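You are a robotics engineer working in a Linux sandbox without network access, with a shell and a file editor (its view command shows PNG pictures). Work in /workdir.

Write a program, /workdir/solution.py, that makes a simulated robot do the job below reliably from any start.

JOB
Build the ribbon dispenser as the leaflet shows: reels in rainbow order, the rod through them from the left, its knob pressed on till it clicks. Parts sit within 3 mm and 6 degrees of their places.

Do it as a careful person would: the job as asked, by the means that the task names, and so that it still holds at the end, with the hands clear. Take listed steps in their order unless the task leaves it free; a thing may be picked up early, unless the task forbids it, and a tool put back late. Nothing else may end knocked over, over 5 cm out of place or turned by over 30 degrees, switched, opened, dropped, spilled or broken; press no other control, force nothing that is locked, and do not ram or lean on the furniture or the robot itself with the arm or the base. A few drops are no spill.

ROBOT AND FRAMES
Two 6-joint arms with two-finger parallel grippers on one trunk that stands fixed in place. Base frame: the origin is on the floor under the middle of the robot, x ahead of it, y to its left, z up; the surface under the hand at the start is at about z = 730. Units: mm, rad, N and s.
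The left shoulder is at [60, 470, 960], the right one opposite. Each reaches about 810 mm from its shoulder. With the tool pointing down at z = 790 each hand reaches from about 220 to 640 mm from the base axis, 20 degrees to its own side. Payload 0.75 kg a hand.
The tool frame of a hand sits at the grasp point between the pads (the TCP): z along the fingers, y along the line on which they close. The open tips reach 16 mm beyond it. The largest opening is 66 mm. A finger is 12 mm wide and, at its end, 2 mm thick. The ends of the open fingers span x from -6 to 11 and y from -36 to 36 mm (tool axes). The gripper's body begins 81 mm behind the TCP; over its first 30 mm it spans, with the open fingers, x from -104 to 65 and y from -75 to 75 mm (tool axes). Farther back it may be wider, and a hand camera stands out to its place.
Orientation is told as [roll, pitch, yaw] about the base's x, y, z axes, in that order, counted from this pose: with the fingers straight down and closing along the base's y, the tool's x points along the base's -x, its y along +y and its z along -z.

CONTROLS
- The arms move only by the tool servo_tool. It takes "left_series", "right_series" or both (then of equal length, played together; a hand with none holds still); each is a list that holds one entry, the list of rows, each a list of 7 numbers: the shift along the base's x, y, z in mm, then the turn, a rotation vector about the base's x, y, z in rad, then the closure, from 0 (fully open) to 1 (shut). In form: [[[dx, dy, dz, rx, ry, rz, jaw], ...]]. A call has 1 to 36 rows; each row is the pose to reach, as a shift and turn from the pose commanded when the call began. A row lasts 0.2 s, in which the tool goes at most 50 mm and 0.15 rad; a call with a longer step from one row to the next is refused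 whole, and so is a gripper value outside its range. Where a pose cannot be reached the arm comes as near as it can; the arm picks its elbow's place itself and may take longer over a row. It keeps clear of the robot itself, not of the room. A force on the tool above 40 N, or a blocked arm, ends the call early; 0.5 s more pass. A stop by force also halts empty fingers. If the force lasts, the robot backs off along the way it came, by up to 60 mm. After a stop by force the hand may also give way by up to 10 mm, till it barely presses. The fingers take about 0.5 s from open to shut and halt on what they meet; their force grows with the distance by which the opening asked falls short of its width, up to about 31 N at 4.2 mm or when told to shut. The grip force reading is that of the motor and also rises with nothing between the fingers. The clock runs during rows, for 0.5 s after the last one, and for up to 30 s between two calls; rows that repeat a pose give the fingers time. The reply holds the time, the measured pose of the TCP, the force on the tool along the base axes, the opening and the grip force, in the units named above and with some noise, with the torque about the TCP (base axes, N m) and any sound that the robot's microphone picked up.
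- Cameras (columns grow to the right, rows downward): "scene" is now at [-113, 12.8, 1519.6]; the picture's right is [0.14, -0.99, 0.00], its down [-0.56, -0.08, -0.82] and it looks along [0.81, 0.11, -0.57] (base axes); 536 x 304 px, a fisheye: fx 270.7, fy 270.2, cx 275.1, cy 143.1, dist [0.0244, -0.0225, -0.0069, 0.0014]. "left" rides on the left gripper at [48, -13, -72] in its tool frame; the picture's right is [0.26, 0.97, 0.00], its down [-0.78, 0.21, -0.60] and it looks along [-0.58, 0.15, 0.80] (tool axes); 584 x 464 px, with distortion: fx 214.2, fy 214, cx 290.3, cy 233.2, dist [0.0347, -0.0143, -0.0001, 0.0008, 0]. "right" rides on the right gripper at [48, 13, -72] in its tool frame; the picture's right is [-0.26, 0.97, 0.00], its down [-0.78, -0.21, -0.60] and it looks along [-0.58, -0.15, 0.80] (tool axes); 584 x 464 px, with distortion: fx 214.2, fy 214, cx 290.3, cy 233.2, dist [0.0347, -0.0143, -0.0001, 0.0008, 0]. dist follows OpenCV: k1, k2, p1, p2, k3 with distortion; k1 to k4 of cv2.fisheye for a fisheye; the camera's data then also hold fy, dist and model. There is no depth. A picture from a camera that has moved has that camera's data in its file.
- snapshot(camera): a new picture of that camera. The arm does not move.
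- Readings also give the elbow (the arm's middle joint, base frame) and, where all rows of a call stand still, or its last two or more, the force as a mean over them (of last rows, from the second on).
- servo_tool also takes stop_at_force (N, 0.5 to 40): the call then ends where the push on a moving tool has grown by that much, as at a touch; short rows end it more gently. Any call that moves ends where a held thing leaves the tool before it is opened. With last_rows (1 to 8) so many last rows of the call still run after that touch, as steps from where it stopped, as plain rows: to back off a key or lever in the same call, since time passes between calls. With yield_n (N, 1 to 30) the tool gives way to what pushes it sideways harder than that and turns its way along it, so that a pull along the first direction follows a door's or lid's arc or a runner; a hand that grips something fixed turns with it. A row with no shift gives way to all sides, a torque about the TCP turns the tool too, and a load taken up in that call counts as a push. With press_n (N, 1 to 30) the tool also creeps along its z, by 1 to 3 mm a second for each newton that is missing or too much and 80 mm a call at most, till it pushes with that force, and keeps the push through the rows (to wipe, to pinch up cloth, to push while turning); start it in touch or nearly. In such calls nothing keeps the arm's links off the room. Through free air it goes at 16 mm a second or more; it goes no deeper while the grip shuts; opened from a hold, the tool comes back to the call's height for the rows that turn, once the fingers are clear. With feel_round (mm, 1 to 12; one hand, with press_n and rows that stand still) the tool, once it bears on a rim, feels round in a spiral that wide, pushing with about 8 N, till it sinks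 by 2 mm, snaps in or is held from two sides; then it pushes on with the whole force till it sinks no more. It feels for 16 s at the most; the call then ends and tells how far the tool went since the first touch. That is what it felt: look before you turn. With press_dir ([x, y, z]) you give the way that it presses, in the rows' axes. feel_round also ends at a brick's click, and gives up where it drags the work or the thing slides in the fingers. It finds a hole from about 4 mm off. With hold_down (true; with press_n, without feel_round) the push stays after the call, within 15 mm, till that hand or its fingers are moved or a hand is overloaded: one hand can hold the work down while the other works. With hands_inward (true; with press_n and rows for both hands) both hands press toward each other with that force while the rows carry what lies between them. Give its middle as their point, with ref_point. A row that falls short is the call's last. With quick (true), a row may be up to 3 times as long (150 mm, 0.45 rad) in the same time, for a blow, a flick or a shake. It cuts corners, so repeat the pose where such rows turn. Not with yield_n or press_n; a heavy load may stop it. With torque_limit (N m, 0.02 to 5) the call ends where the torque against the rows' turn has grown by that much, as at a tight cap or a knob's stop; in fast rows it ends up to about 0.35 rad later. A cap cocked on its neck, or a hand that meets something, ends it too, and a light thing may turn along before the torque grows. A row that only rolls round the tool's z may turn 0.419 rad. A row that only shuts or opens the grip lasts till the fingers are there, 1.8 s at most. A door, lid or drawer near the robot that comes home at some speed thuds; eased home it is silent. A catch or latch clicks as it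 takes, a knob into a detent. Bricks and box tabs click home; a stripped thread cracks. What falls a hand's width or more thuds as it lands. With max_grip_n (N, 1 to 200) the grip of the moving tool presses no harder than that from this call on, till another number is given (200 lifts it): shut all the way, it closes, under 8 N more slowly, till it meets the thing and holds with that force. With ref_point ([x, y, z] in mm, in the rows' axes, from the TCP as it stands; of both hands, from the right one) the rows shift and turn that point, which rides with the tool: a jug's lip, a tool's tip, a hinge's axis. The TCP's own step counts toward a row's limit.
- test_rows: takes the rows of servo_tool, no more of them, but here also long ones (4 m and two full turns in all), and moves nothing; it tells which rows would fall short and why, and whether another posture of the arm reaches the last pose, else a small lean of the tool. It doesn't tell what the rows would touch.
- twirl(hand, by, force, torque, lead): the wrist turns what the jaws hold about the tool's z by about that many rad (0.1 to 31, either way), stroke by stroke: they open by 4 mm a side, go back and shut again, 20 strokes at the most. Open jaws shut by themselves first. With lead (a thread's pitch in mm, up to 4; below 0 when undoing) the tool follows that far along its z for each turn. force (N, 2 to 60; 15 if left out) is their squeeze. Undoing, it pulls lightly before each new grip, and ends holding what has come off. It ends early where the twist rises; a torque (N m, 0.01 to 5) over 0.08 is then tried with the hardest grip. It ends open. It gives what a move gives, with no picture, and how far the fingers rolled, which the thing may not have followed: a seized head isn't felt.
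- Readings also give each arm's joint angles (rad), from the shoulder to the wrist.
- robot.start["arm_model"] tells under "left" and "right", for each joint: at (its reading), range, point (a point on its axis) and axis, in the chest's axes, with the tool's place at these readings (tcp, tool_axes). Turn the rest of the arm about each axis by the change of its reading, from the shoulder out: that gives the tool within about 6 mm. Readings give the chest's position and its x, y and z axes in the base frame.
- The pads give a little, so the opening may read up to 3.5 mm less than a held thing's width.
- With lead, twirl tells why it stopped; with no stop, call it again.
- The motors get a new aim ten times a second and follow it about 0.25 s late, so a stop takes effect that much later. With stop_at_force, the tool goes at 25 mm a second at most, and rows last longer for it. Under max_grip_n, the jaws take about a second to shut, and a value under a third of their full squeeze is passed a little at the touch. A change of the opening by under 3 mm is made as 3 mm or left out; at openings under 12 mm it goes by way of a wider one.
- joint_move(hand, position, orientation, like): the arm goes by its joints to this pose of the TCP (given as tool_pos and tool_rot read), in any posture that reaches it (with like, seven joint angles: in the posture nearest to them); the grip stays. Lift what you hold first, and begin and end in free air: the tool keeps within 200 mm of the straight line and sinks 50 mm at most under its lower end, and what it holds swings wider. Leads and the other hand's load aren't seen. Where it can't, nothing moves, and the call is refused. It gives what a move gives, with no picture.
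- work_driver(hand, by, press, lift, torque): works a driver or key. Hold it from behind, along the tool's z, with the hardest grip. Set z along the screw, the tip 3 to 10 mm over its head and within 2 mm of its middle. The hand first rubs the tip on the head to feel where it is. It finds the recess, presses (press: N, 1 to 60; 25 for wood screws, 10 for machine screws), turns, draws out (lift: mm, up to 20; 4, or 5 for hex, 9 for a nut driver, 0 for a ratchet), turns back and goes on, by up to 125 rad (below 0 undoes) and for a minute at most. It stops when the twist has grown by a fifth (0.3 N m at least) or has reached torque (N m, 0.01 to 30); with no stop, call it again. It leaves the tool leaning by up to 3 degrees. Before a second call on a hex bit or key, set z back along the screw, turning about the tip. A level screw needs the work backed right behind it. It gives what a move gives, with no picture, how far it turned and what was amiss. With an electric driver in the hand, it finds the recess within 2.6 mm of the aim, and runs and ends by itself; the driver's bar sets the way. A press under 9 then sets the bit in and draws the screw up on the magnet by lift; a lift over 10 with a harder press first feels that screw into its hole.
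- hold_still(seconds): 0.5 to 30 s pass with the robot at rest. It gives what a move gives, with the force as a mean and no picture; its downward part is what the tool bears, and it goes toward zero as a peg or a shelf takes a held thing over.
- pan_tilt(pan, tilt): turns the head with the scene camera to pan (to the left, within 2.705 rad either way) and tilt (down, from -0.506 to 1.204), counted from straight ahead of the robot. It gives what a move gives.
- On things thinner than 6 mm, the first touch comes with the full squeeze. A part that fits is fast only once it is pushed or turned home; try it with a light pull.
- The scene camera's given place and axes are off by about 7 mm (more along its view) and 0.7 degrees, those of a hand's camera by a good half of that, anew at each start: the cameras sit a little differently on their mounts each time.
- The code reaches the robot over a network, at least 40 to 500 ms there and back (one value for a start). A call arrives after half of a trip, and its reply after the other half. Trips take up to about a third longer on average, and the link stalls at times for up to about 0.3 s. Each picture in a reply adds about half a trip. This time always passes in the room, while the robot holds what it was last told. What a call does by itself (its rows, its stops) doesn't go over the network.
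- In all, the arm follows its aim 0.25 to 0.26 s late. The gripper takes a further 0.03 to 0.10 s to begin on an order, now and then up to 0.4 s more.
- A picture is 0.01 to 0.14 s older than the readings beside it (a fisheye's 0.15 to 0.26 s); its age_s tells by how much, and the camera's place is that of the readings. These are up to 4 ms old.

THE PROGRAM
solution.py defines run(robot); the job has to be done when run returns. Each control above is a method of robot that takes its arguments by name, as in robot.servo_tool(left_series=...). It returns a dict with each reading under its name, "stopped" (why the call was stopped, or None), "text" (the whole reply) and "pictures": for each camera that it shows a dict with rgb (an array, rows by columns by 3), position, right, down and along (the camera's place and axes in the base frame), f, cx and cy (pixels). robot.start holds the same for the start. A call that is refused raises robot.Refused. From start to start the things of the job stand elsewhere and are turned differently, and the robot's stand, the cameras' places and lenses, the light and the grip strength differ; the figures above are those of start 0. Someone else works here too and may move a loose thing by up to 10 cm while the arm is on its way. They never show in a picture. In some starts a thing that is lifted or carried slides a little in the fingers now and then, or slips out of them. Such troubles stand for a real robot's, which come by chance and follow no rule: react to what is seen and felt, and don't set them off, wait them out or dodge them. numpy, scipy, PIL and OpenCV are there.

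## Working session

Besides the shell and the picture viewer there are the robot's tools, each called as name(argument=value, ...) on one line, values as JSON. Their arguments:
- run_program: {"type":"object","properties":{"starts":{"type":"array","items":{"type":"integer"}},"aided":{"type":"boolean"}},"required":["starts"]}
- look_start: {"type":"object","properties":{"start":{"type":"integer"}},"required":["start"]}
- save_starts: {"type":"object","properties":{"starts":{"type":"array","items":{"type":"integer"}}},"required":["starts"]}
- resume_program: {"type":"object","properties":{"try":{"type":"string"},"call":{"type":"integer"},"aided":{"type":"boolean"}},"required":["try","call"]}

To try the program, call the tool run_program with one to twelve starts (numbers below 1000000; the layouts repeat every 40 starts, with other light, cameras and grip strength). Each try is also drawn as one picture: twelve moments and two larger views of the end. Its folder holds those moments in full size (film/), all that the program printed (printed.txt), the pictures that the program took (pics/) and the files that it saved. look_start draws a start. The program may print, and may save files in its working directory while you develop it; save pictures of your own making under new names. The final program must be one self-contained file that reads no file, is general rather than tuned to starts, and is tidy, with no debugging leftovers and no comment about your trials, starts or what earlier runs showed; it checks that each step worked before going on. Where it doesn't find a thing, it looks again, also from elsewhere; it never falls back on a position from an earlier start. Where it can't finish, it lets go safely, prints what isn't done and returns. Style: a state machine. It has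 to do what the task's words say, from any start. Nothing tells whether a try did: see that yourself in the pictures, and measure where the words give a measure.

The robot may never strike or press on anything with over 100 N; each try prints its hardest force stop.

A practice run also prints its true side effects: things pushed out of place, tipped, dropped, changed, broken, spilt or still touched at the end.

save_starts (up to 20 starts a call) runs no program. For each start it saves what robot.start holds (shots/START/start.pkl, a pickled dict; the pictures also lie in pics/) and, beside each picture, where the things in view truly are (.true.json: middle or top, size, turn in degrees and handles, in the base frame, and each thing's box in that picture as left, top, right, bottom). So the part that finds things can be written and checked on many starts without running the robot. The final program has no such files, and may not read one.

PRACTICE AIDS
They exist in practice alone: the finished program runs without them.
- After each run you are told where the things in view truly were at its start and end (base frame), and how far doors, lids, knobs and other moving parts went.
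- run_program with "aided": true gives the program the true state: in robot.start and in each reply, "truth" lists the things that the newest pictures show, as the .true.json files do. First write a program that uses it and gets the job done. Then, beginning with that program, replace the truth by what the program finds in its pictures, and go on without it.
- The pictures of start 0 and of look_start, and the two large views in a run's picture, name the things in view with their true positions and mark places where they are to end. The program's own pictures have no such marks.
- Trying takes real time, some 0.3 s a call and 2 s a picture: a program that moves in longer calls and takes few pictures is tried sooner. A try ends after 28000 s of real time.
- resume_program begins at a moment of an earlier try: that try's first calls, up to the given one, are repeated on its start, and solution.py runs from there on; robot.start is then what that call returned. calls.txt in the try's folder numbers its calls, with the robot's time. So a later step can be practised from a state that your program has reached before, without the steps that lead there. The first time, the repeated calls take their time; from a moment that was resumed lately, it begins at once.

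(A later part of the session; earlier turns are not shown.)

```bash
cd /workdir; du -sh . runs; ls; ls dev src; wc -l src/*; cat src/d_search.py
```

```text
2.1G	.
dev
pics
runs
shots
solution.py
src
src_029
src_034
src_035
src_042
start0
v
dev:
__pycache__
arm.pkl
base0.py
body.pkl
bound.pkl
crop.py
e1.py
ed.py
em.py
ex2.py
ex3.py
ex4.py
fing.pkl
fing.py
fr.py
h70.py
harness.py
k1.py
k10.py
k11.py
k12.py
k13.py
k2.py
k3.py
k4.py
k5.py
k6.py
k7.py
k8.py
k9.py
kin0.py
lg.py
lib.py
loc0.py
loc5.pkl
loc5b.pkl
mk.sh
mont.py
o0.txt
o1.txt
ov.py
prog.py
refine.py
sm.py
so.py
so2.py
solution_041.py
sweep.py
t1.py
t10.py
t11.py
t12.py
t13.py
t14.py
t15.py
t16.py
t17.py
t18.py
t19.py
t2.py
t20.py
t21.py
t22.py
t23.py
t24.py
t25.py
t26.py
t26_0.pkl
t26_0.txt
t26_1.pkl
t26_1.txt
t27.py
t28.py
t3.py
t30.py
t31.py
t32.py
t33.py
t34.py
t35.py
t36.py
t37.py
t38.py
t39.py
t4.py
t40.py
t41.py
t42.py
t43.py
t44.py
t45.py
t46.py
t47.py
t48.py
t49.py
t5.py
t51.py
t6.py
t65.py
t7.py
t70.py
t71.py
t72.py
t73.py
t74.py
t8.py
t9.py
tq.sh
tr.sh
trace.txt
u.py

src:
a_geometry.py
b_model.py
c_vision.py
d_search.py
e_arm.py
f_parts.py
g_bench.py
h_job.py
    99 src/a_geometry.py
   185 src/b_model.py
   295 src/c_vision.py
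   213 src/d_search.py
   346 src/e_arm.py
   235 src/f_parts.py
   287 src/g_bench.py
   546 src/h_job.py
  2206 total


# ---------------------------------------------------------------- searching

POOR_SHARE, FAIR_SHARE, SURE_SHARE = 0.3, 0.45, 0.52
GOOD_COLOUR = 0.45
LEAST_MATCH, FAIR_MATCH, SURE_MATCH = 0.64, 0.8, 0.93
BOARD_SLIDE = spread((8, 8, 0), (0, 0, 1))
RASTER = np.moveaxis(np.mgrid[-290:291:2, -230:231:2], 0, -1).astype(float)
WORK_AREA = Shape([block((MAT[0] - 30, MAT[1] + 100), (MAT[2] - 55, MAT[3] + 50), (-7, -6), "white", traced=False)])


def softened(view, sigma):
    """A copy of the view with a blurred picture."""
    result = copy.copy(view)
    result.rgb = cv2.GaussianBlur(view.rgb, (0, 0), sigma)
    return result


def correlation(a, b, valid):
    count = valid.sum(-1, keepdims=True) + 1e-9
    a, b = ((v - (v * valid).sum(-1, keepdims=True) / count) * valid for v in (a, b))
    return (a * b).sum(-1) / np.sqrt((a * a).sum(-1) * (b * b).sum(-1) + 1e-9)


def match_board(view, camera, bodies, shifts, yaws, grain):
    """Slides the kit's pattern of colour and light over the picture; gives the best camera pose and its match."""
    eye = camera[:3, 3]
    ground = np.array(list(itertools.product(np.arange(MAT[0] - 30, MAT[1] + 31, grain),
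                                             np.arange(MAT[2] - 30, MAT[3] + 31, grain), [-6.0])))
    rays = unit(ground - eye)
    distance, which, colour, _ = cast(eye, rays, bodies)
    points = np.where(which[:, None] < 0, ground, eye + rays * np.nan_to_num(distance, posinf=0)[:, None])
    mat, table = (colour == COLOURS["mat"]).all(1), which < 0
    chroma = np.minimum(np.linalg.norm(tint(colour), axis=1), 0.8) * ~table
    soft = softened(view, 0.4 * grain * view.f / np.linalg.norm(eye))
    results = []
    for yaw, group in itertools.product(yaws, np.array_split(shifts, len(shifts) // 200 + 1)):
        soft.pose = turned_about(camera, eye, yaw * Z)
        spots, depth = soft.project(points - group[:, None])
        seen = soft.sample(spots)
        valid = soft.shows(spots, depth) & (seen.max(2) > 45)
        hues, ground_seen = tint(seen), (valid & mat)[..., None]
        hues -= (hues * ground_seen).sum(1, keepdims=True) / (ground_seen.sum(1, keepdims=True) + 1e-9)
        scores = (0.75 * correlation(np.minimum(np.linalg.norm(hues, axis=2), 0.6), chroma, valid & ~table)
                  + 0.25 * correlation(np.log(seen.mean(2) + 8), table, valid & (mat | table)))
        scores *= np.minimum(valid.mean(1) / 0.4, 1)
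        results.append((scores.max(), shifted(soft.pose, group[scores.argmax()])))
    return max(results, key=lambda result: result[0])[::-1]


def lattice(half_x, half_y, step):
    return np.array(list(itertools.product(np.arange(-half_x, half_x + 0.1, step),
                                           np.arange(-half_y, half_y + 0.1, step), [0.0])))


def find_board(view, bodies):
    """The board's rough pose in the robot's frame from a head picture, and how well it matches."""
    camera = shifted(view.given, -np.array([450, 0, TABLE_HEIGHT + 6]))
    camera, _ = match_board(view, camera, bodies, lattice(180, 288, 18), [0], 16)
    camera, match = match_board(view, camera, bodies, lattice(18, 18, 6), np.radians([-8, -4, 0, 4, 8]), 10)
    return view.given @ inverse(camera), match


def image_doubt(view, camera, covariance):
    """How many pixels the kit may lie from where it is expected."""
    shift, angle = np.sqrt(np.trace(covariance[:3, :3])), np.sqrt(np.trace(covariance[3:, 3:]))
    return view.f * (shift / max(camera[2, 3], 80) + angle)


def locate(view, bodies, prior, covariance):
    """Finds the view's pose, from ever wider starts while the match is in doubt; tells whether it is found."""
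    draws, fits = np.random.default_rng(0), [(0, 0, prior, covariance)]

    def best():
        return max(fits, key=lambda fit: fit[0])

    def search_round(centre):
        for attempt in range(10):
            change = draws.normal(size=6) * np.r_[5, 5, 3, 0.012 + 0.4 * np.sqrt(np.diag(covariance)[3:])] * (attempt > 0)
            change[:3] -= np.cross(change[3:], -centre[2, 3] * Z)
            wide = 3 * (covariance + BOARD_SLIDE) + spread(2, 0.8)
            fits.append((*fit_camera(view, bodies, prior, wide, (16, 11, 7, 4, 2), nudged(centre, change)),
                         view.pose, view.covariance))
            if best()[1] > SURE_MATCH:
                break

    doubt = image_doubt(view, prior, covariance)
    if doubt < 6:
        score, match = fit_camera(view, bodies, prior, 3 * covariance + spread(0.8, 0.25), (6, 3, 2))
        fits.append((1.12 * score, match, view.pose, view.covariance))
    if doubt < 15 and best()[1] < SURE_MATCH:
        search_round(prior)
    if best()[1] < FAIR_MATCH:
        centre = match_board(view, prior, bodies, lattice(48, 48, 8), np.radians([-6, -3, 0, 3, 6]), 12)[0]
        search_round(match_board(view, centre, bodies, lattice(6, 6, 3), np.radians([-1.5, 0, 1.5]), 7)[0])
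    _, match, view.pose, view.covariance = best()
    return match > LEAST_MATCH


def balance(view, bodies):
    """Notes the mat's tint and light in a located view; colours are judged against them."""
    spots, depth = view.project(GRID[::3, :3] + [6, 6, 0])
    spots = spots[view.shows(spots, depth)]
    mat = (cast(view.pose[:3, 3], view.rays(spots), bodies)[2] == COLOURS["mat"]).all(1)
    seen = view.sample(spots[mat]) if mat.sum() > 10 else np.full((1, 3), 100.0)
    view.neutral, view.light = np.median(tint(seen), 0), np.median(seen.mean(1))


def resembles(view, seen, colours):
    """Which of the seen colours may be those of the model."""
    hues, wanted = tint(seen) - view.neutral, tint(np.asarray(colours, float))
    size, light = np.linalg.norm(wanted, axis=-1), seen.mean(1) / view.light
    coloured = ((hues * unit(wanted)).sum(1) > 0.35 * size) & ((unit(hues) * unit(wanted)).sum(1) > 0.88) & (light > 0.25)
    return np.where(size > 0.15, coloured, (light > 1.3) & (np.linalg.norm(hues, axis=1) < 0.25))


def face_colours(view, shape, frame, bodies):
    """The seen and the modelled colours on the visible faces of a shape."""
    spots, depth = view.project(carry(frame, shape.corners))
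    low, high = np.clip(spots.min(0), -450, 450), np.clip(spots.max(0), -450, 450)
    spots = np.array(list(itertools.product(*np.linspace(low, high, 36).T)))
    spots = spots[view.shows(spots, np.full(len(spots), depth.max()))]
    _, which, colours, normals = cast(view.pose[:3, 3], view.rays(spots), [(shape, frame)] + bodies)
    shaded_white = (colours == COLOURS["white"]).all(1) & (normals[:, 2] < 0.5)
    keep = (which == 0) & (colours.max(1, initial=0) > 125) & ~shaded_white
    return (view.sample(spots[keep]) if keep.any() else np.empty((0, 3))), colours[keep]


class Evidence:
    """Where a picture shows an unknown thing of a colour (+1), where it does not (-1), and where it cannot tell (0).

    Its clues are the rays through the largest patches, each as its origin, direction and length."""

    def __init__(self, view, bodies, colour):
        self.view, self.eye = view, view.pose[:3, 3]
        spots, seen = RASTER.reshape(-1, 2), softened(view, 0.7).sample(RASTER).reshape(-1, 3)
        rays, wanted = view.rays(spots), np.array(COLOURS[colour])
        self.reach, _, expected, _ = cast(self.eye, rays, bodies + [(WORK_AREA, pose())])
        known, sought = (np.linalg.norm(tint(seen) - view.neutral - tint(rgb), axis=1) for rgb in (expected, wanted))
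        unexpected = (sought < known - 0.01) | (expected == COLOURS["mat"]).all(1)
        valid = view.shows(spots, self.reach) & (self.reach < 480) & (expected != COLOURS["black"]).any(1)
        self.marks = valid * np.where(resembles(view, seen, wanted), unexpected, -1.0)
        patches = (self.marks > 0).astype(np.uint8).reshape(RASTER.shape[:2])
        for operation, size in ((cv2.MORPH_OPEN, 2), (cv2.MORPH_CLOSE, 5), (cv2.MORPH_OPEN, 3)):
            patches = cv2.morphologyEx(patches, operation, np.ones((size, size), np.uint8))
        labels = cv2.connectedComponents(patches)[1].ravel() * valid
        largest = [labels == label for label in np.argsort(-np.bincount(labels)[1:])[:3] + 1]
        self.clues = [np.r_[self.eye, unit(rays[patch].sum(0)), np.median(self.reach[patch])] for patch in largest if patch.any()]

    def support(self, points, normals, coloured):
        """The area that speaks for each set of surface samples, less the area that speaks against it."""
        sight = self.eye - points
        distance = np.linalg.norm(sight, axis=-1)
        cells = np.rint((np.clip(self.view.project(points)[0], -999, 999) - RASTER[0, 0]) / 2).astype(int)
        cells = np.ravel_multi_index(np.moveaxis(cells, -1, 0), RASTER.shape[:2], mode="clip")
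        marks = self.marks[cells] * (self.reach[cells] > distance - 2)
        shaded = normals[..., 2] < 0.5
        votes = np.where(coloured, np.maximum(marks, 0.6 * shaded - 1), -np.maximum(marks, 0))
        return (votes * np.maximum((sight * normals).sum(-1), 0) / distance).sum(-1)


def surface_samples(shape, colour, draws, count=250):
    """Points all over a shape, counted from its middle, with their normals and whether they have the colour."""
    found = []
    for eye in 500 * unit(draws.normal(size=(60, 3))):
        rays = unit(draws.uniform(-1, 1, (300, 3)) * shape.radii.max() - eye)
        reach, which, colours, normals = cast(eye, rays, [(shape, pose(-shape.middle))])
        hit = which == 0
        found.append(np.c_[eye + rays[hit] * reach[hit, None], normals[hit], colours[hit]])
    points, normals, colours = np.hsplit(draws.permutation(np.vstack(found))[:count], 3)
    return points, normals, (colours == COLOURS[colour]).all(1)


def draw_poses(clues, shape, points, rests, draws, count=2000):
    """Random places of a shape's middle, and its axes, that put it on the ray of a clue."""
    eyes, rays, reach = np.hsplit(draws.choice(clues, count), [3, 6])
    anchors = (draws.choice(points, count) * draws.uniform(size=(count, 1)) ** 2)[..., None]
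    if rests is None:
        axes = Rotation.from_quat(draws.normal(size=(count, 4))).as_matrix()
        return eyes - (axes @ anchors)[..., 0] + rays * (reach - draws.uniform(5, 50, (count, 1))), axes
    ways = draws.choice(rests, count)
    axes = Rotation.from_rotvec(np.outer(draws.uniform(0, 2 * np.pi, count), Z)).as_matrix() @ ways[:, :3, :3]
    starts = eyes - (axes @ anchors)[..., 0]
    return starts + rays * (ways[:, 2:3] @ np.r_[shape.middle, 1] - starts[:, 2:]) / rays[:, 2:], axes


def sightings(evidence, shape, colour, rests=None):
    """Likely poses of a thing, by how well its colour fills its outline: the best of many, improved by small steps.

    It lies on the mat in one of the given ways or, without these, in any way and place."""
    draws, clues = np.random.default_rng(0), [clue for each in evidence for clue in each.clues]
    if not clues:
        return []
    points, normals, coloured = surface_samples(shape, colour, draws)

    def support(places, axes):
        turned = axes.swapaxes(-1, -2)
        return sum(each.support(places[..., None, :] + points @ turned, normals @ turned, coloured) for each in evidence)

    places, axes = draw_poses(clues, shape, points, rests, draws)
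    best = np.argsort(-support(places, axes))[:30]
    places, axes = places[best], axes[best]
    freedom = np.repeat([1, 1 / shape.radii.max()], 3) * (1 if rests is None else np.array([1, 1, 0, 0, 0, 1]))
    for step in np.geomspace(4, 1, 16 if rests is None else 10):
        changes = step * draws.normal(size=(len(axes), 16, 2, 3)) ** 3 @ axes.swapaxes(1, 2)[:, None]
        changes = changes.reshape(-1, 16, 6) * freedom * (np.arange(16) > 0)[:, None]
        turns = Rotation.from_rotvec(changes[..., 3:].reshape(-1, 3)).as_matrix().reshape(-1, 16, 3, 3)
        places, axes = places[:, None] + changes[..., :3], turns @ axes[:, None]
        scores = support(places, axes)
        places, axes, scores = (each[np.arange(len(scores)), scores.argmax(1)] for each in (places, axes, scores))
    least = 0.5 * max(scores.max(), 1)
    return [pose(places[i] - axes[i] @ shape.middle, axes[i]) for i in np.argsort(-scores) if scores[i] > least]
```

```bash
cd /workdir; cat src/g_bench.py
```

```text
# ---------------------------------------------------------------- the workbench as it is believed to be

class Bench:
    """The kit and the arms: keeps the belief of where things are, and moves the hands among them."""

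    def __init__(self, robot):
        self.robot = robot
        self.left, self.right = self.arms = [Arm(robot, "left"), Arm(robot, "right")]
        self.base, self.base_doubt = pose(), spread((0.5, 0.5, 0.1), (0.05, 0.05, 0.3))
        self.cheeks = [Part("cheek", CHEEK_KIND, CHEEK, "maple", pose((x, y, 0))) for x, y in CHEEK_STANDS]
        stands = [pose((x, y, 27.3)) for x, y in REEL_STANDS]
        self.reels = [Part("reel", REEL_KIND, REELS[colour], colour, stand, stands) for colour, stand in zip(RAINBOW, stands)]
        self.rod = Part("rod", ROD_KIND, ROD, "maple", pose(ROD_STAND), [pose(ROD_STAND)])
        self.knob = Part("knob", KNOB_KIND, KNOB, "white", pose(KNOB_STAND), [pose(KNOB_STAND)])
        self.rail = Part("tie rail", RAIL_KIND, RAIL, "walnut", None)
        self.parts = self.cheeks + self.reels + [self.rod, self.knob, self.rail]
        self.working = set(self.arms)

    def resting(self, *without):
        """Everything that is not in a hand, the board and the base first."""
        loose = [(p.shape, p.pose) for p in self.parts if p.pose is not None and p.grip is None and p not in without]
        return [(BOARD, pose()), (BASE, self.base)] + loose

    def on_axis(self, part, frame):
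        """Whether a pose has the rod at or in the left bore, or the knob at or on the rod's tip."""
        end = carry(self.base, (0, ROD_END if part is self.rod else -ROD_END, ROD_HEIGHT))
        x, y, z = carry(inverse(frame), end)
        return part in (self.rod, self.knob) and np.hypot(x, z) < 8 and -SHAFT_LENGTH - 12 < y < 20

    def obstacles(self, *without):
        return self.resting(*without) + [(SURROUNDINGS, pose())]

    # ------------------------------------------------------------ looking

    def in_view(self, view, *without):
        """What a hand's camera has before it."""
        holders = [arm for arm in self.arms if arm.held not in (None, *without)]
        loads = [(arm.held.shape, view.tool @ arm.held.grip if arm is view.arm else arm.load()) for arm in holders]
        return self.resting(*without) + view.fingers + loads

    def look(self, arm, free=True):
        """A picture from a hand, located by what it shows or else by the readings.

        One that is located calibrates the arm, if it is taken out of touch with things or shows that the board slid."""
        view, camera, doubt = arm.snapshot()
        doubt = doubt if free else doubt + spread(0.7, 0.3)
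        others = [body for other in self.working - {arm} for body in finger_bodies(other.tool(), other.width)]

        def hold_at(frame):
            view.arm, view.pose, view.tool = arm, frame, frame @ inverse(arm.lens())
            view.fingers = finger_bodies(view.tool, arm.width) + others

        hold_at(camera)
        view.located = locate(view, self.in_view(view), camera, doubt)
        if view.located:
            change = difference(view.pose, camera)
            slid = change @ np.linalg.solve(doubt + 6 * view.covariance + spread(0.7, 0.3), change) > 20
            for each in self.arms if slid else []:
                each.doubt[:6, :6] += BOARD_SLIDE
            if free or slid:
                arm.calibrate(view)
        hold_at(view.pose if view.located else camera)
        balance(view, self.in_view(view))
        return view

    def sight(self, view, part, carrier=np.eye(4)):
        return view, self.in_view(view, part), carrier

    def refine_base(self, views):
        sights = [(view, [body for body in self.in_view(view) if body[0] is not BASE], pose()) for view in views]
        doubt = self.base_doubt + spread((0.15, 0.15, 0.02), (0.01, 0.01, 0.08))
        frame, doubt, _, share = fit_body(BASE, sights, self.base, doubt, (3, 2))
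        if share > FAIR_SHARE:
            self.base, self.base_doubt = frame, 4 * doubt

    def coloured(self, part, frame, views):
        """The largest share of a part's visible faces that have its colours, were it at the given pose."""
        faces = [face_colours(view, part.shape, frame, self.sight(view, part)[1]) for view in views]
        return max(resembles(view, seen, colours).sum() / (len(seen) + 5) for view, (seen, colours) in zip(views, faces))

    def refit(self, part, views, shift=(2, 2, 0.5), angle=(1.5, 1.5, 3), least=None):
        """Fits a resting part near its believed pose; tells whether it is there."""
        doubt = part.doubt(part.pose, shift, angle)
        sights = [self.sight(view, part) for view in views]
        frame, _, _, share = fit_body(part.shape, sights, part.pose, doubt, (9, 5, 3, 2))
        there = share > (least or part.kind.least_share) and self.coloured(part, frame, views) > GOOD_COLOUR / 2
        if there:
            part.pose = frame
        return there

    def spot(self, part, views, likely=(), least=FAIR_SHARE):
        """Searches for a part near likely poses and all over the views; tells whether it was found.

        A pose in which it leans on something has to match clearly better than one in which it lies on the mat."""
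        sights, best = [self.sight(view, part) for view in views], 0
        evidence = [Evidence(view, bodies, part.colour) for view, bodies, _ in sights]
        twins = [other.pose for other in self.parts if other.kind is part.kind and other is not part and other.pose is not None]
        for frames, doubt, merit in ((likely, (4, 5), 1),
                                     (sightings(evidence, part.shape, part.colour, part.kind.rests), ((5, 5, 1), (2, 2, 8)), 1),
                                     (sightings(evidence, part.shape, part.colour), (5, 8), 0.8)):
            for frame in distinct(part, frames)[:12]:
                frame, _, score, share = fit_body(part.shape, sights, frame, part.doubt(frame, *doubt), (12, 8, 5, 3, 2))
                alone = all(misfit(part, frame, twin)[0] > 9 for twin in twins)
                if merit * score * share > best and share > least and alone and self.coloured(part, frame, views) > GOOD_COLOUR:
                    part.pose, best = frame, merit * score * share
        return best > 0

    def unmoved(self, part, view):
        """Fits a resting part near its believed pose, unless it is better matched elsewhere; tells whether it is there."""
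        believed, middle = part.pose, part.middle()
        if self.spot(part, [view], [believed]) and np.linalg.norm(part.middle() - middle) > 8:
            return False
        part.pose = believed
        return self.refit(part, [view])

    def search(self, part, near, likely=()):
        """Looks for a part from one place after another, and measures it from close by; tells whether it was found."""
        spots = sorted(((x, y, 0) for x in (-110, 60) for y in range(-330, 400, 140)),
                       key=lambda spot: np.linalg.norm(near - spot))
        wishes = [(near * [1, 1, 0], 215, heading, 0.45) for heading in (0, 1.2, -1.2)]
        wishes += [(spot, 215, heading, 0.5) for heading in (0, 1.4, -1.4) for spot in spots]
        part.pose = None
        for view in self.views(wishes):
            if self.spot(part, [view], likely, POOR_SHARE):
                close = self.views([(part.middle(), 160, heading, 0.6) for heading in (0, 1.3, -1.3)])
                if self.spot(part, [view, *close], [part.pose, *likely]):
                    return True
                part.pose = None
        return False

    def sort_reels(self, views):
        """Names the reels by the colours seen on them and puts them in rainbow order."""
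        hues = []
        for reel in self.reels:
            seen = np.vstack([tint(face_colours(view, reel.shape, reel.pose, self.sight(view, reel)[1])[0]) - view.neutral
                              for view in views])
            hues.append(unit(seen[np.linalg.norm(seen, axis=1) > 0.25].sum(0)))
        wanted = unit(tint(np.array([COLOURS[colour] for colour in RAINBOW], float)))
        self.reels = [self.reels[i] for i in linear_sum_assignment(-wanted @ np.transpose(hues))[1]]
        for reel, colour in zip(self.reels, RAINBOW):
            reel.name, reel.colour, reel.shape = colour + " reel", colour, REELS[colour]

    def note_grip(self, part, grasp, view):
        """Measures how a part sits in the fingers that have just shut on it, and so have centred it."""
        aside = carry(inverse(view.tool) @ part.pose, grasp.pose[:3, 3])[1]
        frame = shifted(part.pose, -aside * view.tool[:3, 1])
        doubt = part.doubt(frame, (1.5, 1.5, 0.5), (2, 2, 2))
        fit = fit_body(part.shape, [self.sight(view, part)], frame, doubt, (10, 6, 3, 2))
        if fit[3] > part.kind.least_share:
            frame, doubt = fit[:2]
        axes = both(view.tool[:3, :3])
        part.grasp, part.grip, view.arm.held = grasp, inverse(view.tool) @ frame, part
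        part.grip_doubt = 2 * axes.T @ doubt @ axes + part.doubt(part.grip, 0.3, 0.4)

    def watch_grip(self, view):
        """Updates how the held part sits in the fingers, where it may have slid or swung; tells whether it is seen."""
        part = view.arm.held
        sights = [self.sight(view, part, view.tool)]
        steady = part.grip_doubt + part.doubt(part.grip, 0.15, 0.2)
        slid = part.grip_doubt + part.doubt(part.grip, (4, 0.5, 4), (1.5, 7, 1.5))
        grip, doubt, score, share = fit_body(part.shape, sights, part.grip, steady, (3, 2))
        score, down = 1.12 * score, unit(view.tool[2, :3] * [-1, 0, -1])
        slides = [*np.outer((0, 7, 14, 21, -9), down), *np.outer((9, -9), np.cross(down, Y))]
        for swings in ((0,), (10, -10, 22, -22), (40, -40, 65, -65)):
            for swing, slide in itertools.product(np.radians(swings), slides):
                start = shifted(turned_about(part.grip, (PAD_MIDDLE, 0, TIP - 8), swing * Y), slide)
                fit = fit_body(part.shape, sights, start, slid, (18, 12, 7, 4, 2))
                if fit[2] > score and fit[3] > share:
                    grip, doubt, score, share = fit
            if share > SURE_SHARE:
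                break
        if share > part.kind.least_share:
            part.grip, part.grip_doubt = grip, 2 * doubt
        return share > part.kind.least_share

    def watch_lean(self, cheek, view):
        """Updates how a cheek stands in its slot: upright, unless it is clearly seen to lean."""
        upright = pose(carry(self.base, (0, np.sign(cheek.pose[1, 3]) * CHEEK_Y, CHEEK_SEAT)),
                       turn(np.cross(cheek.pose[:3, 2], Z)) @ cheek.pose[:3, :3])
        sights = [self.sight(view, cheek)]
        cheek.pose, _, score, _ = fit_body(CHEEK, sights, upright, spread((0.3, 0.3, 0.1), 0.2), (3, 2))
        score = 1.2 * score + 3
        for lean in np.radians([0, -3, 3]):
            start = pose(upright[:3, 3], turn(lean * X) @ upright[:3, :3])
            frame, _, fit, share = fit_body(CHEEK, sights, start, spread((0.3, 0.3, 0.1), (1.5, 0.3, 0.3)), (7, 4, 2))
            if fit > score and share > FAIR_SHARE:
                cheek.pose, score = frame, fit

    def seen_load(self, arm, free=True):
        """The held part's pose by a new picture."""
        view = self.look(arm, free)
        self.watch_grip(view)
        return view.tool @ arm.held.grip

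    # ------------------------------------------------------------ moving

    def room(self, arm, q):
        """The free space round a hand and its load at a posture, up to 20 mm."""
        points = [finger_skin(max(arm.width, arm.opening) if arm.held is None else arm.width)[::2], BODY_SKIN]
        if arm.held is not None:
            points.append(carry(arm.held.grip, arm.held.skin))
        return clearance(carry(arm.tool(q), np.vstack(points)), self.obstacles(), min(20.0, arm.trunk_room(q)))

    def travel(self, arm, goal):
        """Takes a hand from free air to a pose in free air, over whatever lies between."""
        for other in self.working - {arm}:
            if other.held is None:
                self.park(other)
        self.working.add(arm)
        arm.get_in_step()
        here, end = arm.tool(), arm.joints(goal, nearly=True)
        for height in (0, 90, 120, 150, 180, 220):
            tops = [shifted(frame, max(height - frame[2, 3], 0) * Z) for frame in (here, goal)]
            rise = arm.line(tops[:1], 30) if height > here[2, 3] else []
            fall = arm.line([goal], 30, tops[1]) if height > goal[2, 3] else []
            swing = arm.swing(rise[-1] if rise else arm.angles, arm.joints(tops[1], nearly=True))
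            needed = min(18, self.room(arm, arm.angles) + 0.1 * height, self.room(arm, end) + 0.1 * height) - 0.5
            if all(self.room(arm, q) > needed for q in swing):
                break
        arm.follow(rise + swing + fall)

    def park(self, arm):
        """Puts an empty hand away at its own side."""
        self.working.discard(arm)
        arm.get_in_step()
        here = arm.tool()
        rise = arm.line([shifted(here, max(170 - here[2, 3], 1) * Z)], 30)
        home = arm.linkage.backward(pose((270, -arm.side * 60, 30), FINGERS_DOWN))[0]
        arm.follow(rise + arm.swing(rise[-1], home))

    def unload(self):
        """Takes the push off what the hands touch, both together."""
        drive({arm: arm.pressing(arm.tool()[:3, 3], [(arm.tool(), np.zeros(3), 4)]) for arm in self.working})

    def viewpoint(self, arm, target, distance, heading, tilt):
        """The tool pose whose camera looks at a point, tilted from the vertical toward a heading."""
        axes = turn(heading * Z) @ turn((0.63 - tilt) * Y) @ FINGERS_DOWN
        sight = axes @ arm.mount[:3, 2]
        return pose(np.asarray(target) - distance * sight - axes @ arm.mount[:3, 3], axes)

    def views(self, wishes):
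        """Pictures of points, each from as near the wished distance and direction as an empty hand can get."""
        for target, distance, heading, tilt in wishes:
            options = []
            for arm, farther, more in itertools.product(self.arms, (0, 35, 70), (0, 0.2, 0.45)):
                arm.opening = FULL_OPENING
                tool = self.viewpoint(arm, target, distance + farther, heading, tilt + more)
                cost = posture_cost(arm, tool) + 0.006 * farther + 0.8 * more + 0.5 * (arm not in self.working)
                options.append((cost, arm, tool))
            for cost, arm, tool in sorted(options, key=lambda option: option[0]):
                if cost < np.inf and self.room(arm, arm.joints(tool)) > 15:
                    self.travel(arm, tool)
                    yield self.look(arm)
                    break

    def roomy(self, part, frames):
        """Those of the poses in which a part is clear of everything else, the roomier ones first."""
        others = [(FIXTURES, pose())] + self.resting(part)[1:]
        rooms = np.array([clearance(carry(frame, part.skin), others, 20) for frame in frames])
        return [frames[i] for i in np.argsort(-rooms, kind="stable") if rooms[i] > 8]

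    def free_places(self, part):
        """Poses in which a part can be set down the usual way: its free stands, and spots all over the mat."""
        spots = itertools.product(sorted(range(-195, 200, 15), key=abs), (-105, -90, -120, -150, -135, -165, -75, 100))
        places, others = [], self.resting(part)[1:]
        for frame in self.roomy(part, [pose((x, y, 0)) @ part.kind.rests[0] for y, x in spots]):
            if all(np.linalg.norm(frame - place) > 40 for place in places):
                places.append(frame)
        return [stand for stand in part.stands if clearance(carry(stand, part.skin), others, 5) == 5] + places

    def turned_places(self, part, frame):
        """Poses in which a part can be laid on the mat with the same side up as in a given pose."""
        places = []
        for y, yaw in itertools.product((0, 70, -70, 140, -140), np.radians([0, 45, -45, 90, -90, 135, -135, 180])):
            laid = pose(rotation=turn(yaw * Z) @ frame[:3, :3])
            corners = carry(laid, part.shape.corners)
            places.append(shifted(laid, np.r_[(-120, y) - corners[:, :2].mean(0), -corners[:, 2].min()]))
        return self.roomy(part, places)

    def reach(self, arm, goal, tolerance=1.0, pace=10.0, tries=3):
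        """Moves in a straight line to a tool pose in free air, and corrects what is left."""
        for _ in range(tries):
            arm.move(goal, pace=pace)
            if np.linalg.norm(difference(goal, arm.tool())[:3]) < tolerance:
                break
```

```bash
cd /workdir; cat src/h_job.py | head -290
```

```text
# ---------------------------------------------------------------- the job

SURVEY_VIEWS = ((0.0, 0.6, 270), (1.3, 0.6, 210), (0.0, 1.0, 240), (-1.2, 0.5, 200), (-2.2, 0.35, 190), (0.3, 0.25, 200))
HEAD_POSES = ((0.0, 0.75), (0.3, 0.65), (-0.3, 0.65), (0.0, 1.0))
FRONT = np.array([-110.0, 0, 0])
REGRASP_COST = 1.5
MOST_SETBACKS, MOST_MISSES = 10, 3
KNOB_FORCES, STEADY_FORCE = (6, 11, 16, 21, 25, 29, 33, 37, 41), 16


def camera_toward_robot(tool):
    """A preference for poses whose camera sees the work from the front."""
    return 0.5 * (1 + tool[0, 0])


def camera_at_left(tool):
    return 0.5 * (1 - tool[1, 0])


def offsets_round(step, way):
    """Shifts to try across a way: none at first, then a ring of them."""
    first = unit(np.cross(way, X))
    angles = np.array([0, 3, 1.5, 4.5, 0.75, 3.75, 2.25, 5.25]) * np.pi / 3
    ring = step * (np.outer(np.cos(angles), first) + np.outer(np.sin(angles), np.cross(way, first)))
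    return np.vstack([np.zeros((2, 3)), ring])


class Task:
    """A line of the leaflet: a part, its place on the base, and the state that puts it there."""

    def __init__(self, part, place, state, arms, grasps=None, **manner):
        self.part, self.place, self.state, self.arms = part, pose(place), state, arms
        self.grasps, self.manner = grasps or part.kind.grasps, {"preference": camera_toward_robot, **manner}
        self.done, self.setbacks, self.takes = False, 0, 0


class Job:
    """The state machine: each state does one thing, checks it, and returns the next state."""

    def __init__(self, robot):
        self.robot = robot
        self.bench = Bench(robot)
        self.head_poses = list(HEAD_POSES)
        self.scene = robot.start["pictures"]["scene"]
        self.tasks, self.inspected, self.misses = [], True, 0
        self.task = self.part = self.plan = self.arm = self.delivery = self.clear = None

    def run(self, state=None):
        state = state or self.find_kit
        while state:
            state = self.step(state)

    def step(self, state):
        try:
            return state()
        except (Interrupted, self.robot.Refused, np.linalg.LinAlgError) as trouble:
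            print(trouble)
            if state == self.finish:
                return self.report
            if self.task is None:
                return self.turn_head
            self.task.setbacks += 1
            return self.recover if self.task.setbacks <= 2 * MOST_SETBACKS else self.finish

    # ------------------------------------------------------------ getting to know the table

    def find_kit(self):
        board, match = find_board(View(self.scene), self.bench.resting())
        if match < 0.45:
            return self.turn_head
        for arm in self.bench.arms:
            arm.place_board(board)
        return self.survey

    def turn_head(self):
        if not self.head_poses:
            print("the kit is not to be made out")
            return self.finish
        pan, tilt = self.head_poses.pop(0)
        self.robot.pan_tilt(pan=pan, tilt=tilt)
        self.robot.hold_still(seconds=0.5)
        self.scene = self.robot.snapshot(camera="scene")["pictures"]["scene"]
        return self.find_kit

    def survey(self):
        """Calibrates each arm with views of the kit, in which it also tells the reels apart and looks for the rail."""
        bench, views = self.bench, []
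        for arm in (bench.right, bench.left):
            target = np.clip(carry(arm.root, (400, -arm.side * 290, 0)), (-70, -220, 0), (30, 260, 0))
            seen = []
            for heading, tilt, distance in SURVEY_VIEWS:
                bench.travel(arm, bench.viewpoint(arm, target, distance, -arm.side * heading, tilt))
                seen += [view for view in [bench.look(arm)] if view.located]
            if len(seen) < 3:
                raise Interrupted(f"the {arm.name} camera does not make out the kit")
            views += seen
        bench.refine_base(views)
        bench.sort_reels(views)
        if not bench.spot(bench.rail, views):
            bench.search(bench.rail, FRONT)
        self.tasks = self.leaflet()
        return self.choose

    def leaflet(self):
        bench = self.bench
        cheeks = [Task(cheek, (0, side * CHEEK_Y, CHEEK_SEAT), self.seat_cheek, bench.arms, FACE_GRASPS)
                  for cheek, side in zip(bench.cheeks, SIGNS)]
        reels = [Task(reel, (0, (2.5 - i) * POCKET_PITCH, REEL_REST), self.lay_reel, bench.arms, RIM_GRASPS,
                      heights=(0, 2, 4, 6, 8)) for i, reel in enumerate(bench.reels)]
        return cheeks + reels + [
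            Task(bench.rod, (0, ROD_END, ROD_HEIGHT), self.thread_rod, [bench.left], preference=camera_at_left,
                 lead=np.outer(np.linspace(0, SHAFT_LENGTH + 13, 4), Y)),
            Task(bench.knob, (0, -ROD_END, ROD_HEIGHT), self.offer_knob, [bench.right], END_GRASPS, preference=None),
            Task(bench.rail, (0, 0, CHEEK_SEAT + CHEEK_TOP + 5), self.fit_rail, bench.arms)]

    def choose(self):
        """Picks the leaflet's next line. The work so far is inspected before each new kind of part, and at the end."""
        task = next((task for task in self.tasks if not task.done), None)
        if not self.inspected and (task is None or task.part.kind is not self.part.kind):
            return self.inspect
        if task is None or max(task.setbacks, task.takes) > MOST_SETBACKS:
            return self.finish
        self.task, self.part = task, task.part
        return self.find if self.part.pose is None or task.setbacks else self.prepare

    def inspect(self):
        """Measures the parts that were placed. One that is off is done again, unless a later one locks it in."""
        bench = self.bench
        ends = (-85, 0, 85) if bench.right in bench.working else (85, 0, -85)
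        views = list(bench.views([((0, y, 55), 170, 0, 0.5) for y in ends]))
        bench.refine_base(views)
        locked = [part for holder, parts in ((bench.rod, bench.cheeks + bench.reels), (bench.knob, [bench.rod]))
                  if holder.pose is not None and bench.on_axis(holder, holder.pose) for part in parts]
        for task in self.tasks:
            if task.done and not self.seen_in_place(task, views) and task.part not in locked:
                print(f"the {task.part.name} is not seen to sit as it should")
                task.done = False
                task.setbacks += 1
        self.inspected = True
        return self.choose

    def in_place(self, task):
        shift, angle = misfit(task.part, task.part.pose, self.bench.base @ task.place)
        return shift <= 2.5 and angle <= 5 and (task.part is not self.bench.knob or self.clicked())

    def seen_in_place(self, task, views):
        """Whether a part is seen at its place. For the knob, which shows little against the cheek, its click will do."""
        part = task.part
        part.pose = pose((self.bench.base @ task.place)[:3, 3], part.pose[:3, :3])
        seen = self.bench.refit(part, views, (1.5, 1.5, 1.5), (2, 2, 2))
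        return (seen or part is self.bench.knob) and self.in_place(task)

    # ------------------------------------------------------------ fetching a part

    def find(self):
        """Searches for the part, beginning where it was last seen."""
        part = self.part
        likely = [frame for frame in [part.pose, self.bench.base @ self.task.place, *part.stands] if frame is not None]
        if self.bench.search(part, FRONT if part.pose is None else part.middle(), likely):
            return self.prepare
        print(f"the {part.name} is nowhere to be seen")
        return self.finish

    def stations(self, places, heights=(0,)):
        obstacles = self.bench.obstacles(self.part)
        return [Station(self.part, place, obstacles, self.task.manner["preference"], heights) for place in places]

    def target(self):
        return Station(self.part, self.bench.base @ self.task.place, self.bench.obstacles(self.part), **self.task.manner)

    def route(self, source, rests):
        """The first carry on the cheapest way to the part's place, straight or by a rest, and the state that ends it."""
        task, target = self.task, self.target()
        plan, delivery = plan_carry(source, target, task.arms, task.grasps), task.state
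        bound = plan.cost - REGRASP_COST
        for rest in rests if bound > 1 else []:
            second = plan_carry(rest, target, task.arms, task.grasps, bound)
            first = plan_carry(source, rest, self.bench.arms, self.part.kind.grasps, bound - second.cost)
            if first.arm is not None:
                plan, delivery, bound = first, self.set_down, first.cost + second.cost - 0.3
        return plan, delivery

    def prepare(self):
        """Plans the next carry. A part that lies awkwardly is first laid down in a handier way."""
        bench, task, part = self.bench, self.task, self.part
        task.done = self.in_place(task)
        if task.done:
            return self.choose
        source, = self.stations([part.pose])
        rests = self.stations([] if bench.on_axis(part, part.pose) else bench.free_places(part))
        self.plan, self.delivery = self.route(source, rests)
        for rest in self.stations(bench.turned_places(part, part.pose) if self.plan.arm is None else []):
            first = plan_carry(source, rest, bench.arms, part.kind.grasps)
            if first.arm is not None and self.route(rest, rests)[0].arm is not None:
                self.plan, self.delivery = first, self.set_down
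                break
        if self.plan.arm is None:
            raise Interrupted(f"no grasp is found for the {part.name}")
        self.arm, self.inspected, self.misses = self.plan.arm, False, 0
        task.takes += 1
        return self.take

    def take(self):
        """Shuts a hand on the part, after seeing it from above and again between the fingers."""
        bench, arm, part, grasp = self.bench, self.arm, self.part, self.plan.grasp
        part.pose, arm.opening = self.plan.start, grasp.opening
        bench.travel(arm, part.pose @ grasp.pose @ pose(-50 * Z))
        if not bench.unmoved(part, bench.look(arm)):
            raise Interrupted(f"the {part.name} is not where it was")
        bench.reach(arm, part.pose @ grasp.pose, 1.5)
        if not bench.refit(part, [bench.look(arm)], (1, 1, 0.3), least=POOR_SHARE):
            raise Interrupted(f"the {part.name} is not between the fingers")
        arm.set_opening(0)
        if not -2.8 < arm.width - grasp.width < 1.5:
            raise Interrupted(f"the fingers missed the {part.name}")
        bench.note_grip(part, grasp, bench.look(arm, free=False))
        if bench.on_axis(part, part.pose):
            self.clear = shifted(arm.load(), 20 * arm.side * Y)
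            return self.push_rod if part is bench.rod else self.centre_rod if self.clicked() else self.withdraw
        self.clear = shifted(arm.load(), 35 * Z)
        arm.move(arm.holding(self.clear), pace=8, free=False)
        return self.review_grip

    def review_grip(self):
        """Keeps to the plan if the part sits in the fingers as it was meant to; else finds where it can still go."""
        bench, arm, part = self.bench, self.arm, self.part
        seen = bench.watch_grip(bench.look(arm))
        hopeless, stuck = not seen or self.task.setbacks > MOST_SETBACKS, self.misses >= MOST_MISSES
        if hopeless or stuck or self.plan.upset_by(part.grip):
            places = bench.free_places(part) + bench.turned_places(part, arm.load())
            choices = [(self.set_down, rest) for rest in self.stations(places, (0, 2.5, 5))]
            if self.delivery != self.set_down and not hopeless:
                choices.insert(len(choices) if stuck else 0, (self.task.state, self.target()))
            grasp = copy.copy(part.grasp)
            grasp.pose = inverse(part.grip)
            for self.delivery, station in choices:
                end, _ = station.best(arm, grasp)
                if end is not None:
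                    self.plan.end, self.plan.grip = end, part.grip
                    break
            else:
                print(f"no place is found to set the {part.name} down")
                return self.finish
        return self.delivery

    def approach(self, offset):
        """Carries the part to an offset from its end pose and looks again at it and the base; gives that pose."""
        bench, arm, base = self.bench, self.arm, self.bench.base
        self.clear = shifted(self.plan.end, offset)
        bench.travel(arm, arm.holding(self.clear))
        view = bench.look(arm)
        if self.delivery != self.set_down:
            bench.refine_base([view])
            self.plan.end = bench.base @ inverse(base) @ self.plan.end
        self.confirm_grip(view)
        return self.plan.end

    def confirm_grip(self, view):
        seen = self.bench.watch_grip(view) or self.delivery == self.set_down
        if not seen or self.plan.upset_by(self.part.grip):
            raise Interrupted(f"the {self.part.name} has slid in the fingers")

    def release(self):
        bench, arm, part = self.bench, self.arm, self.part
        bench.unload()
        part.pose, part.grip, arm.held = self.plan.end, None, None
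        arm.set_opening(part.grasp.opening)
        arm.move(arm.tool() @ pose(-50 * Z), pace=8, free=False)
        return self.check

    def check(self):
        """Sees whether the part has stayed where it was left; a doubt about a placed one is settled by an inspection."""
        bench, task, part = self.bench, self.task, self.part
        views = [bench.look(self.arm)]
        if self.delivery == self.set_down:
            if not bench.refit(part, views, (1.5, 1.5, 1.5), (2, 2, 2)):
                raise Interrupted(f"the {part.name} is not where it was set down")
            return self.choose
        task.done = True
        return self.choose if self.seen_in_place(task, views) else self.inspect

    # ------------------------------------------------------------ putting each kind of part in its place

    def set_down(self):
        arm, end = self.arm, self.approach(25 * Z)
        self.bench.reach(arm, arm.holding(shifted(end, 4 * Z)), 1.5)
        self.bench.seen_load(arm)
        arm.press(end[:3, 3], (arm.holding(end), -Z, 4))
```

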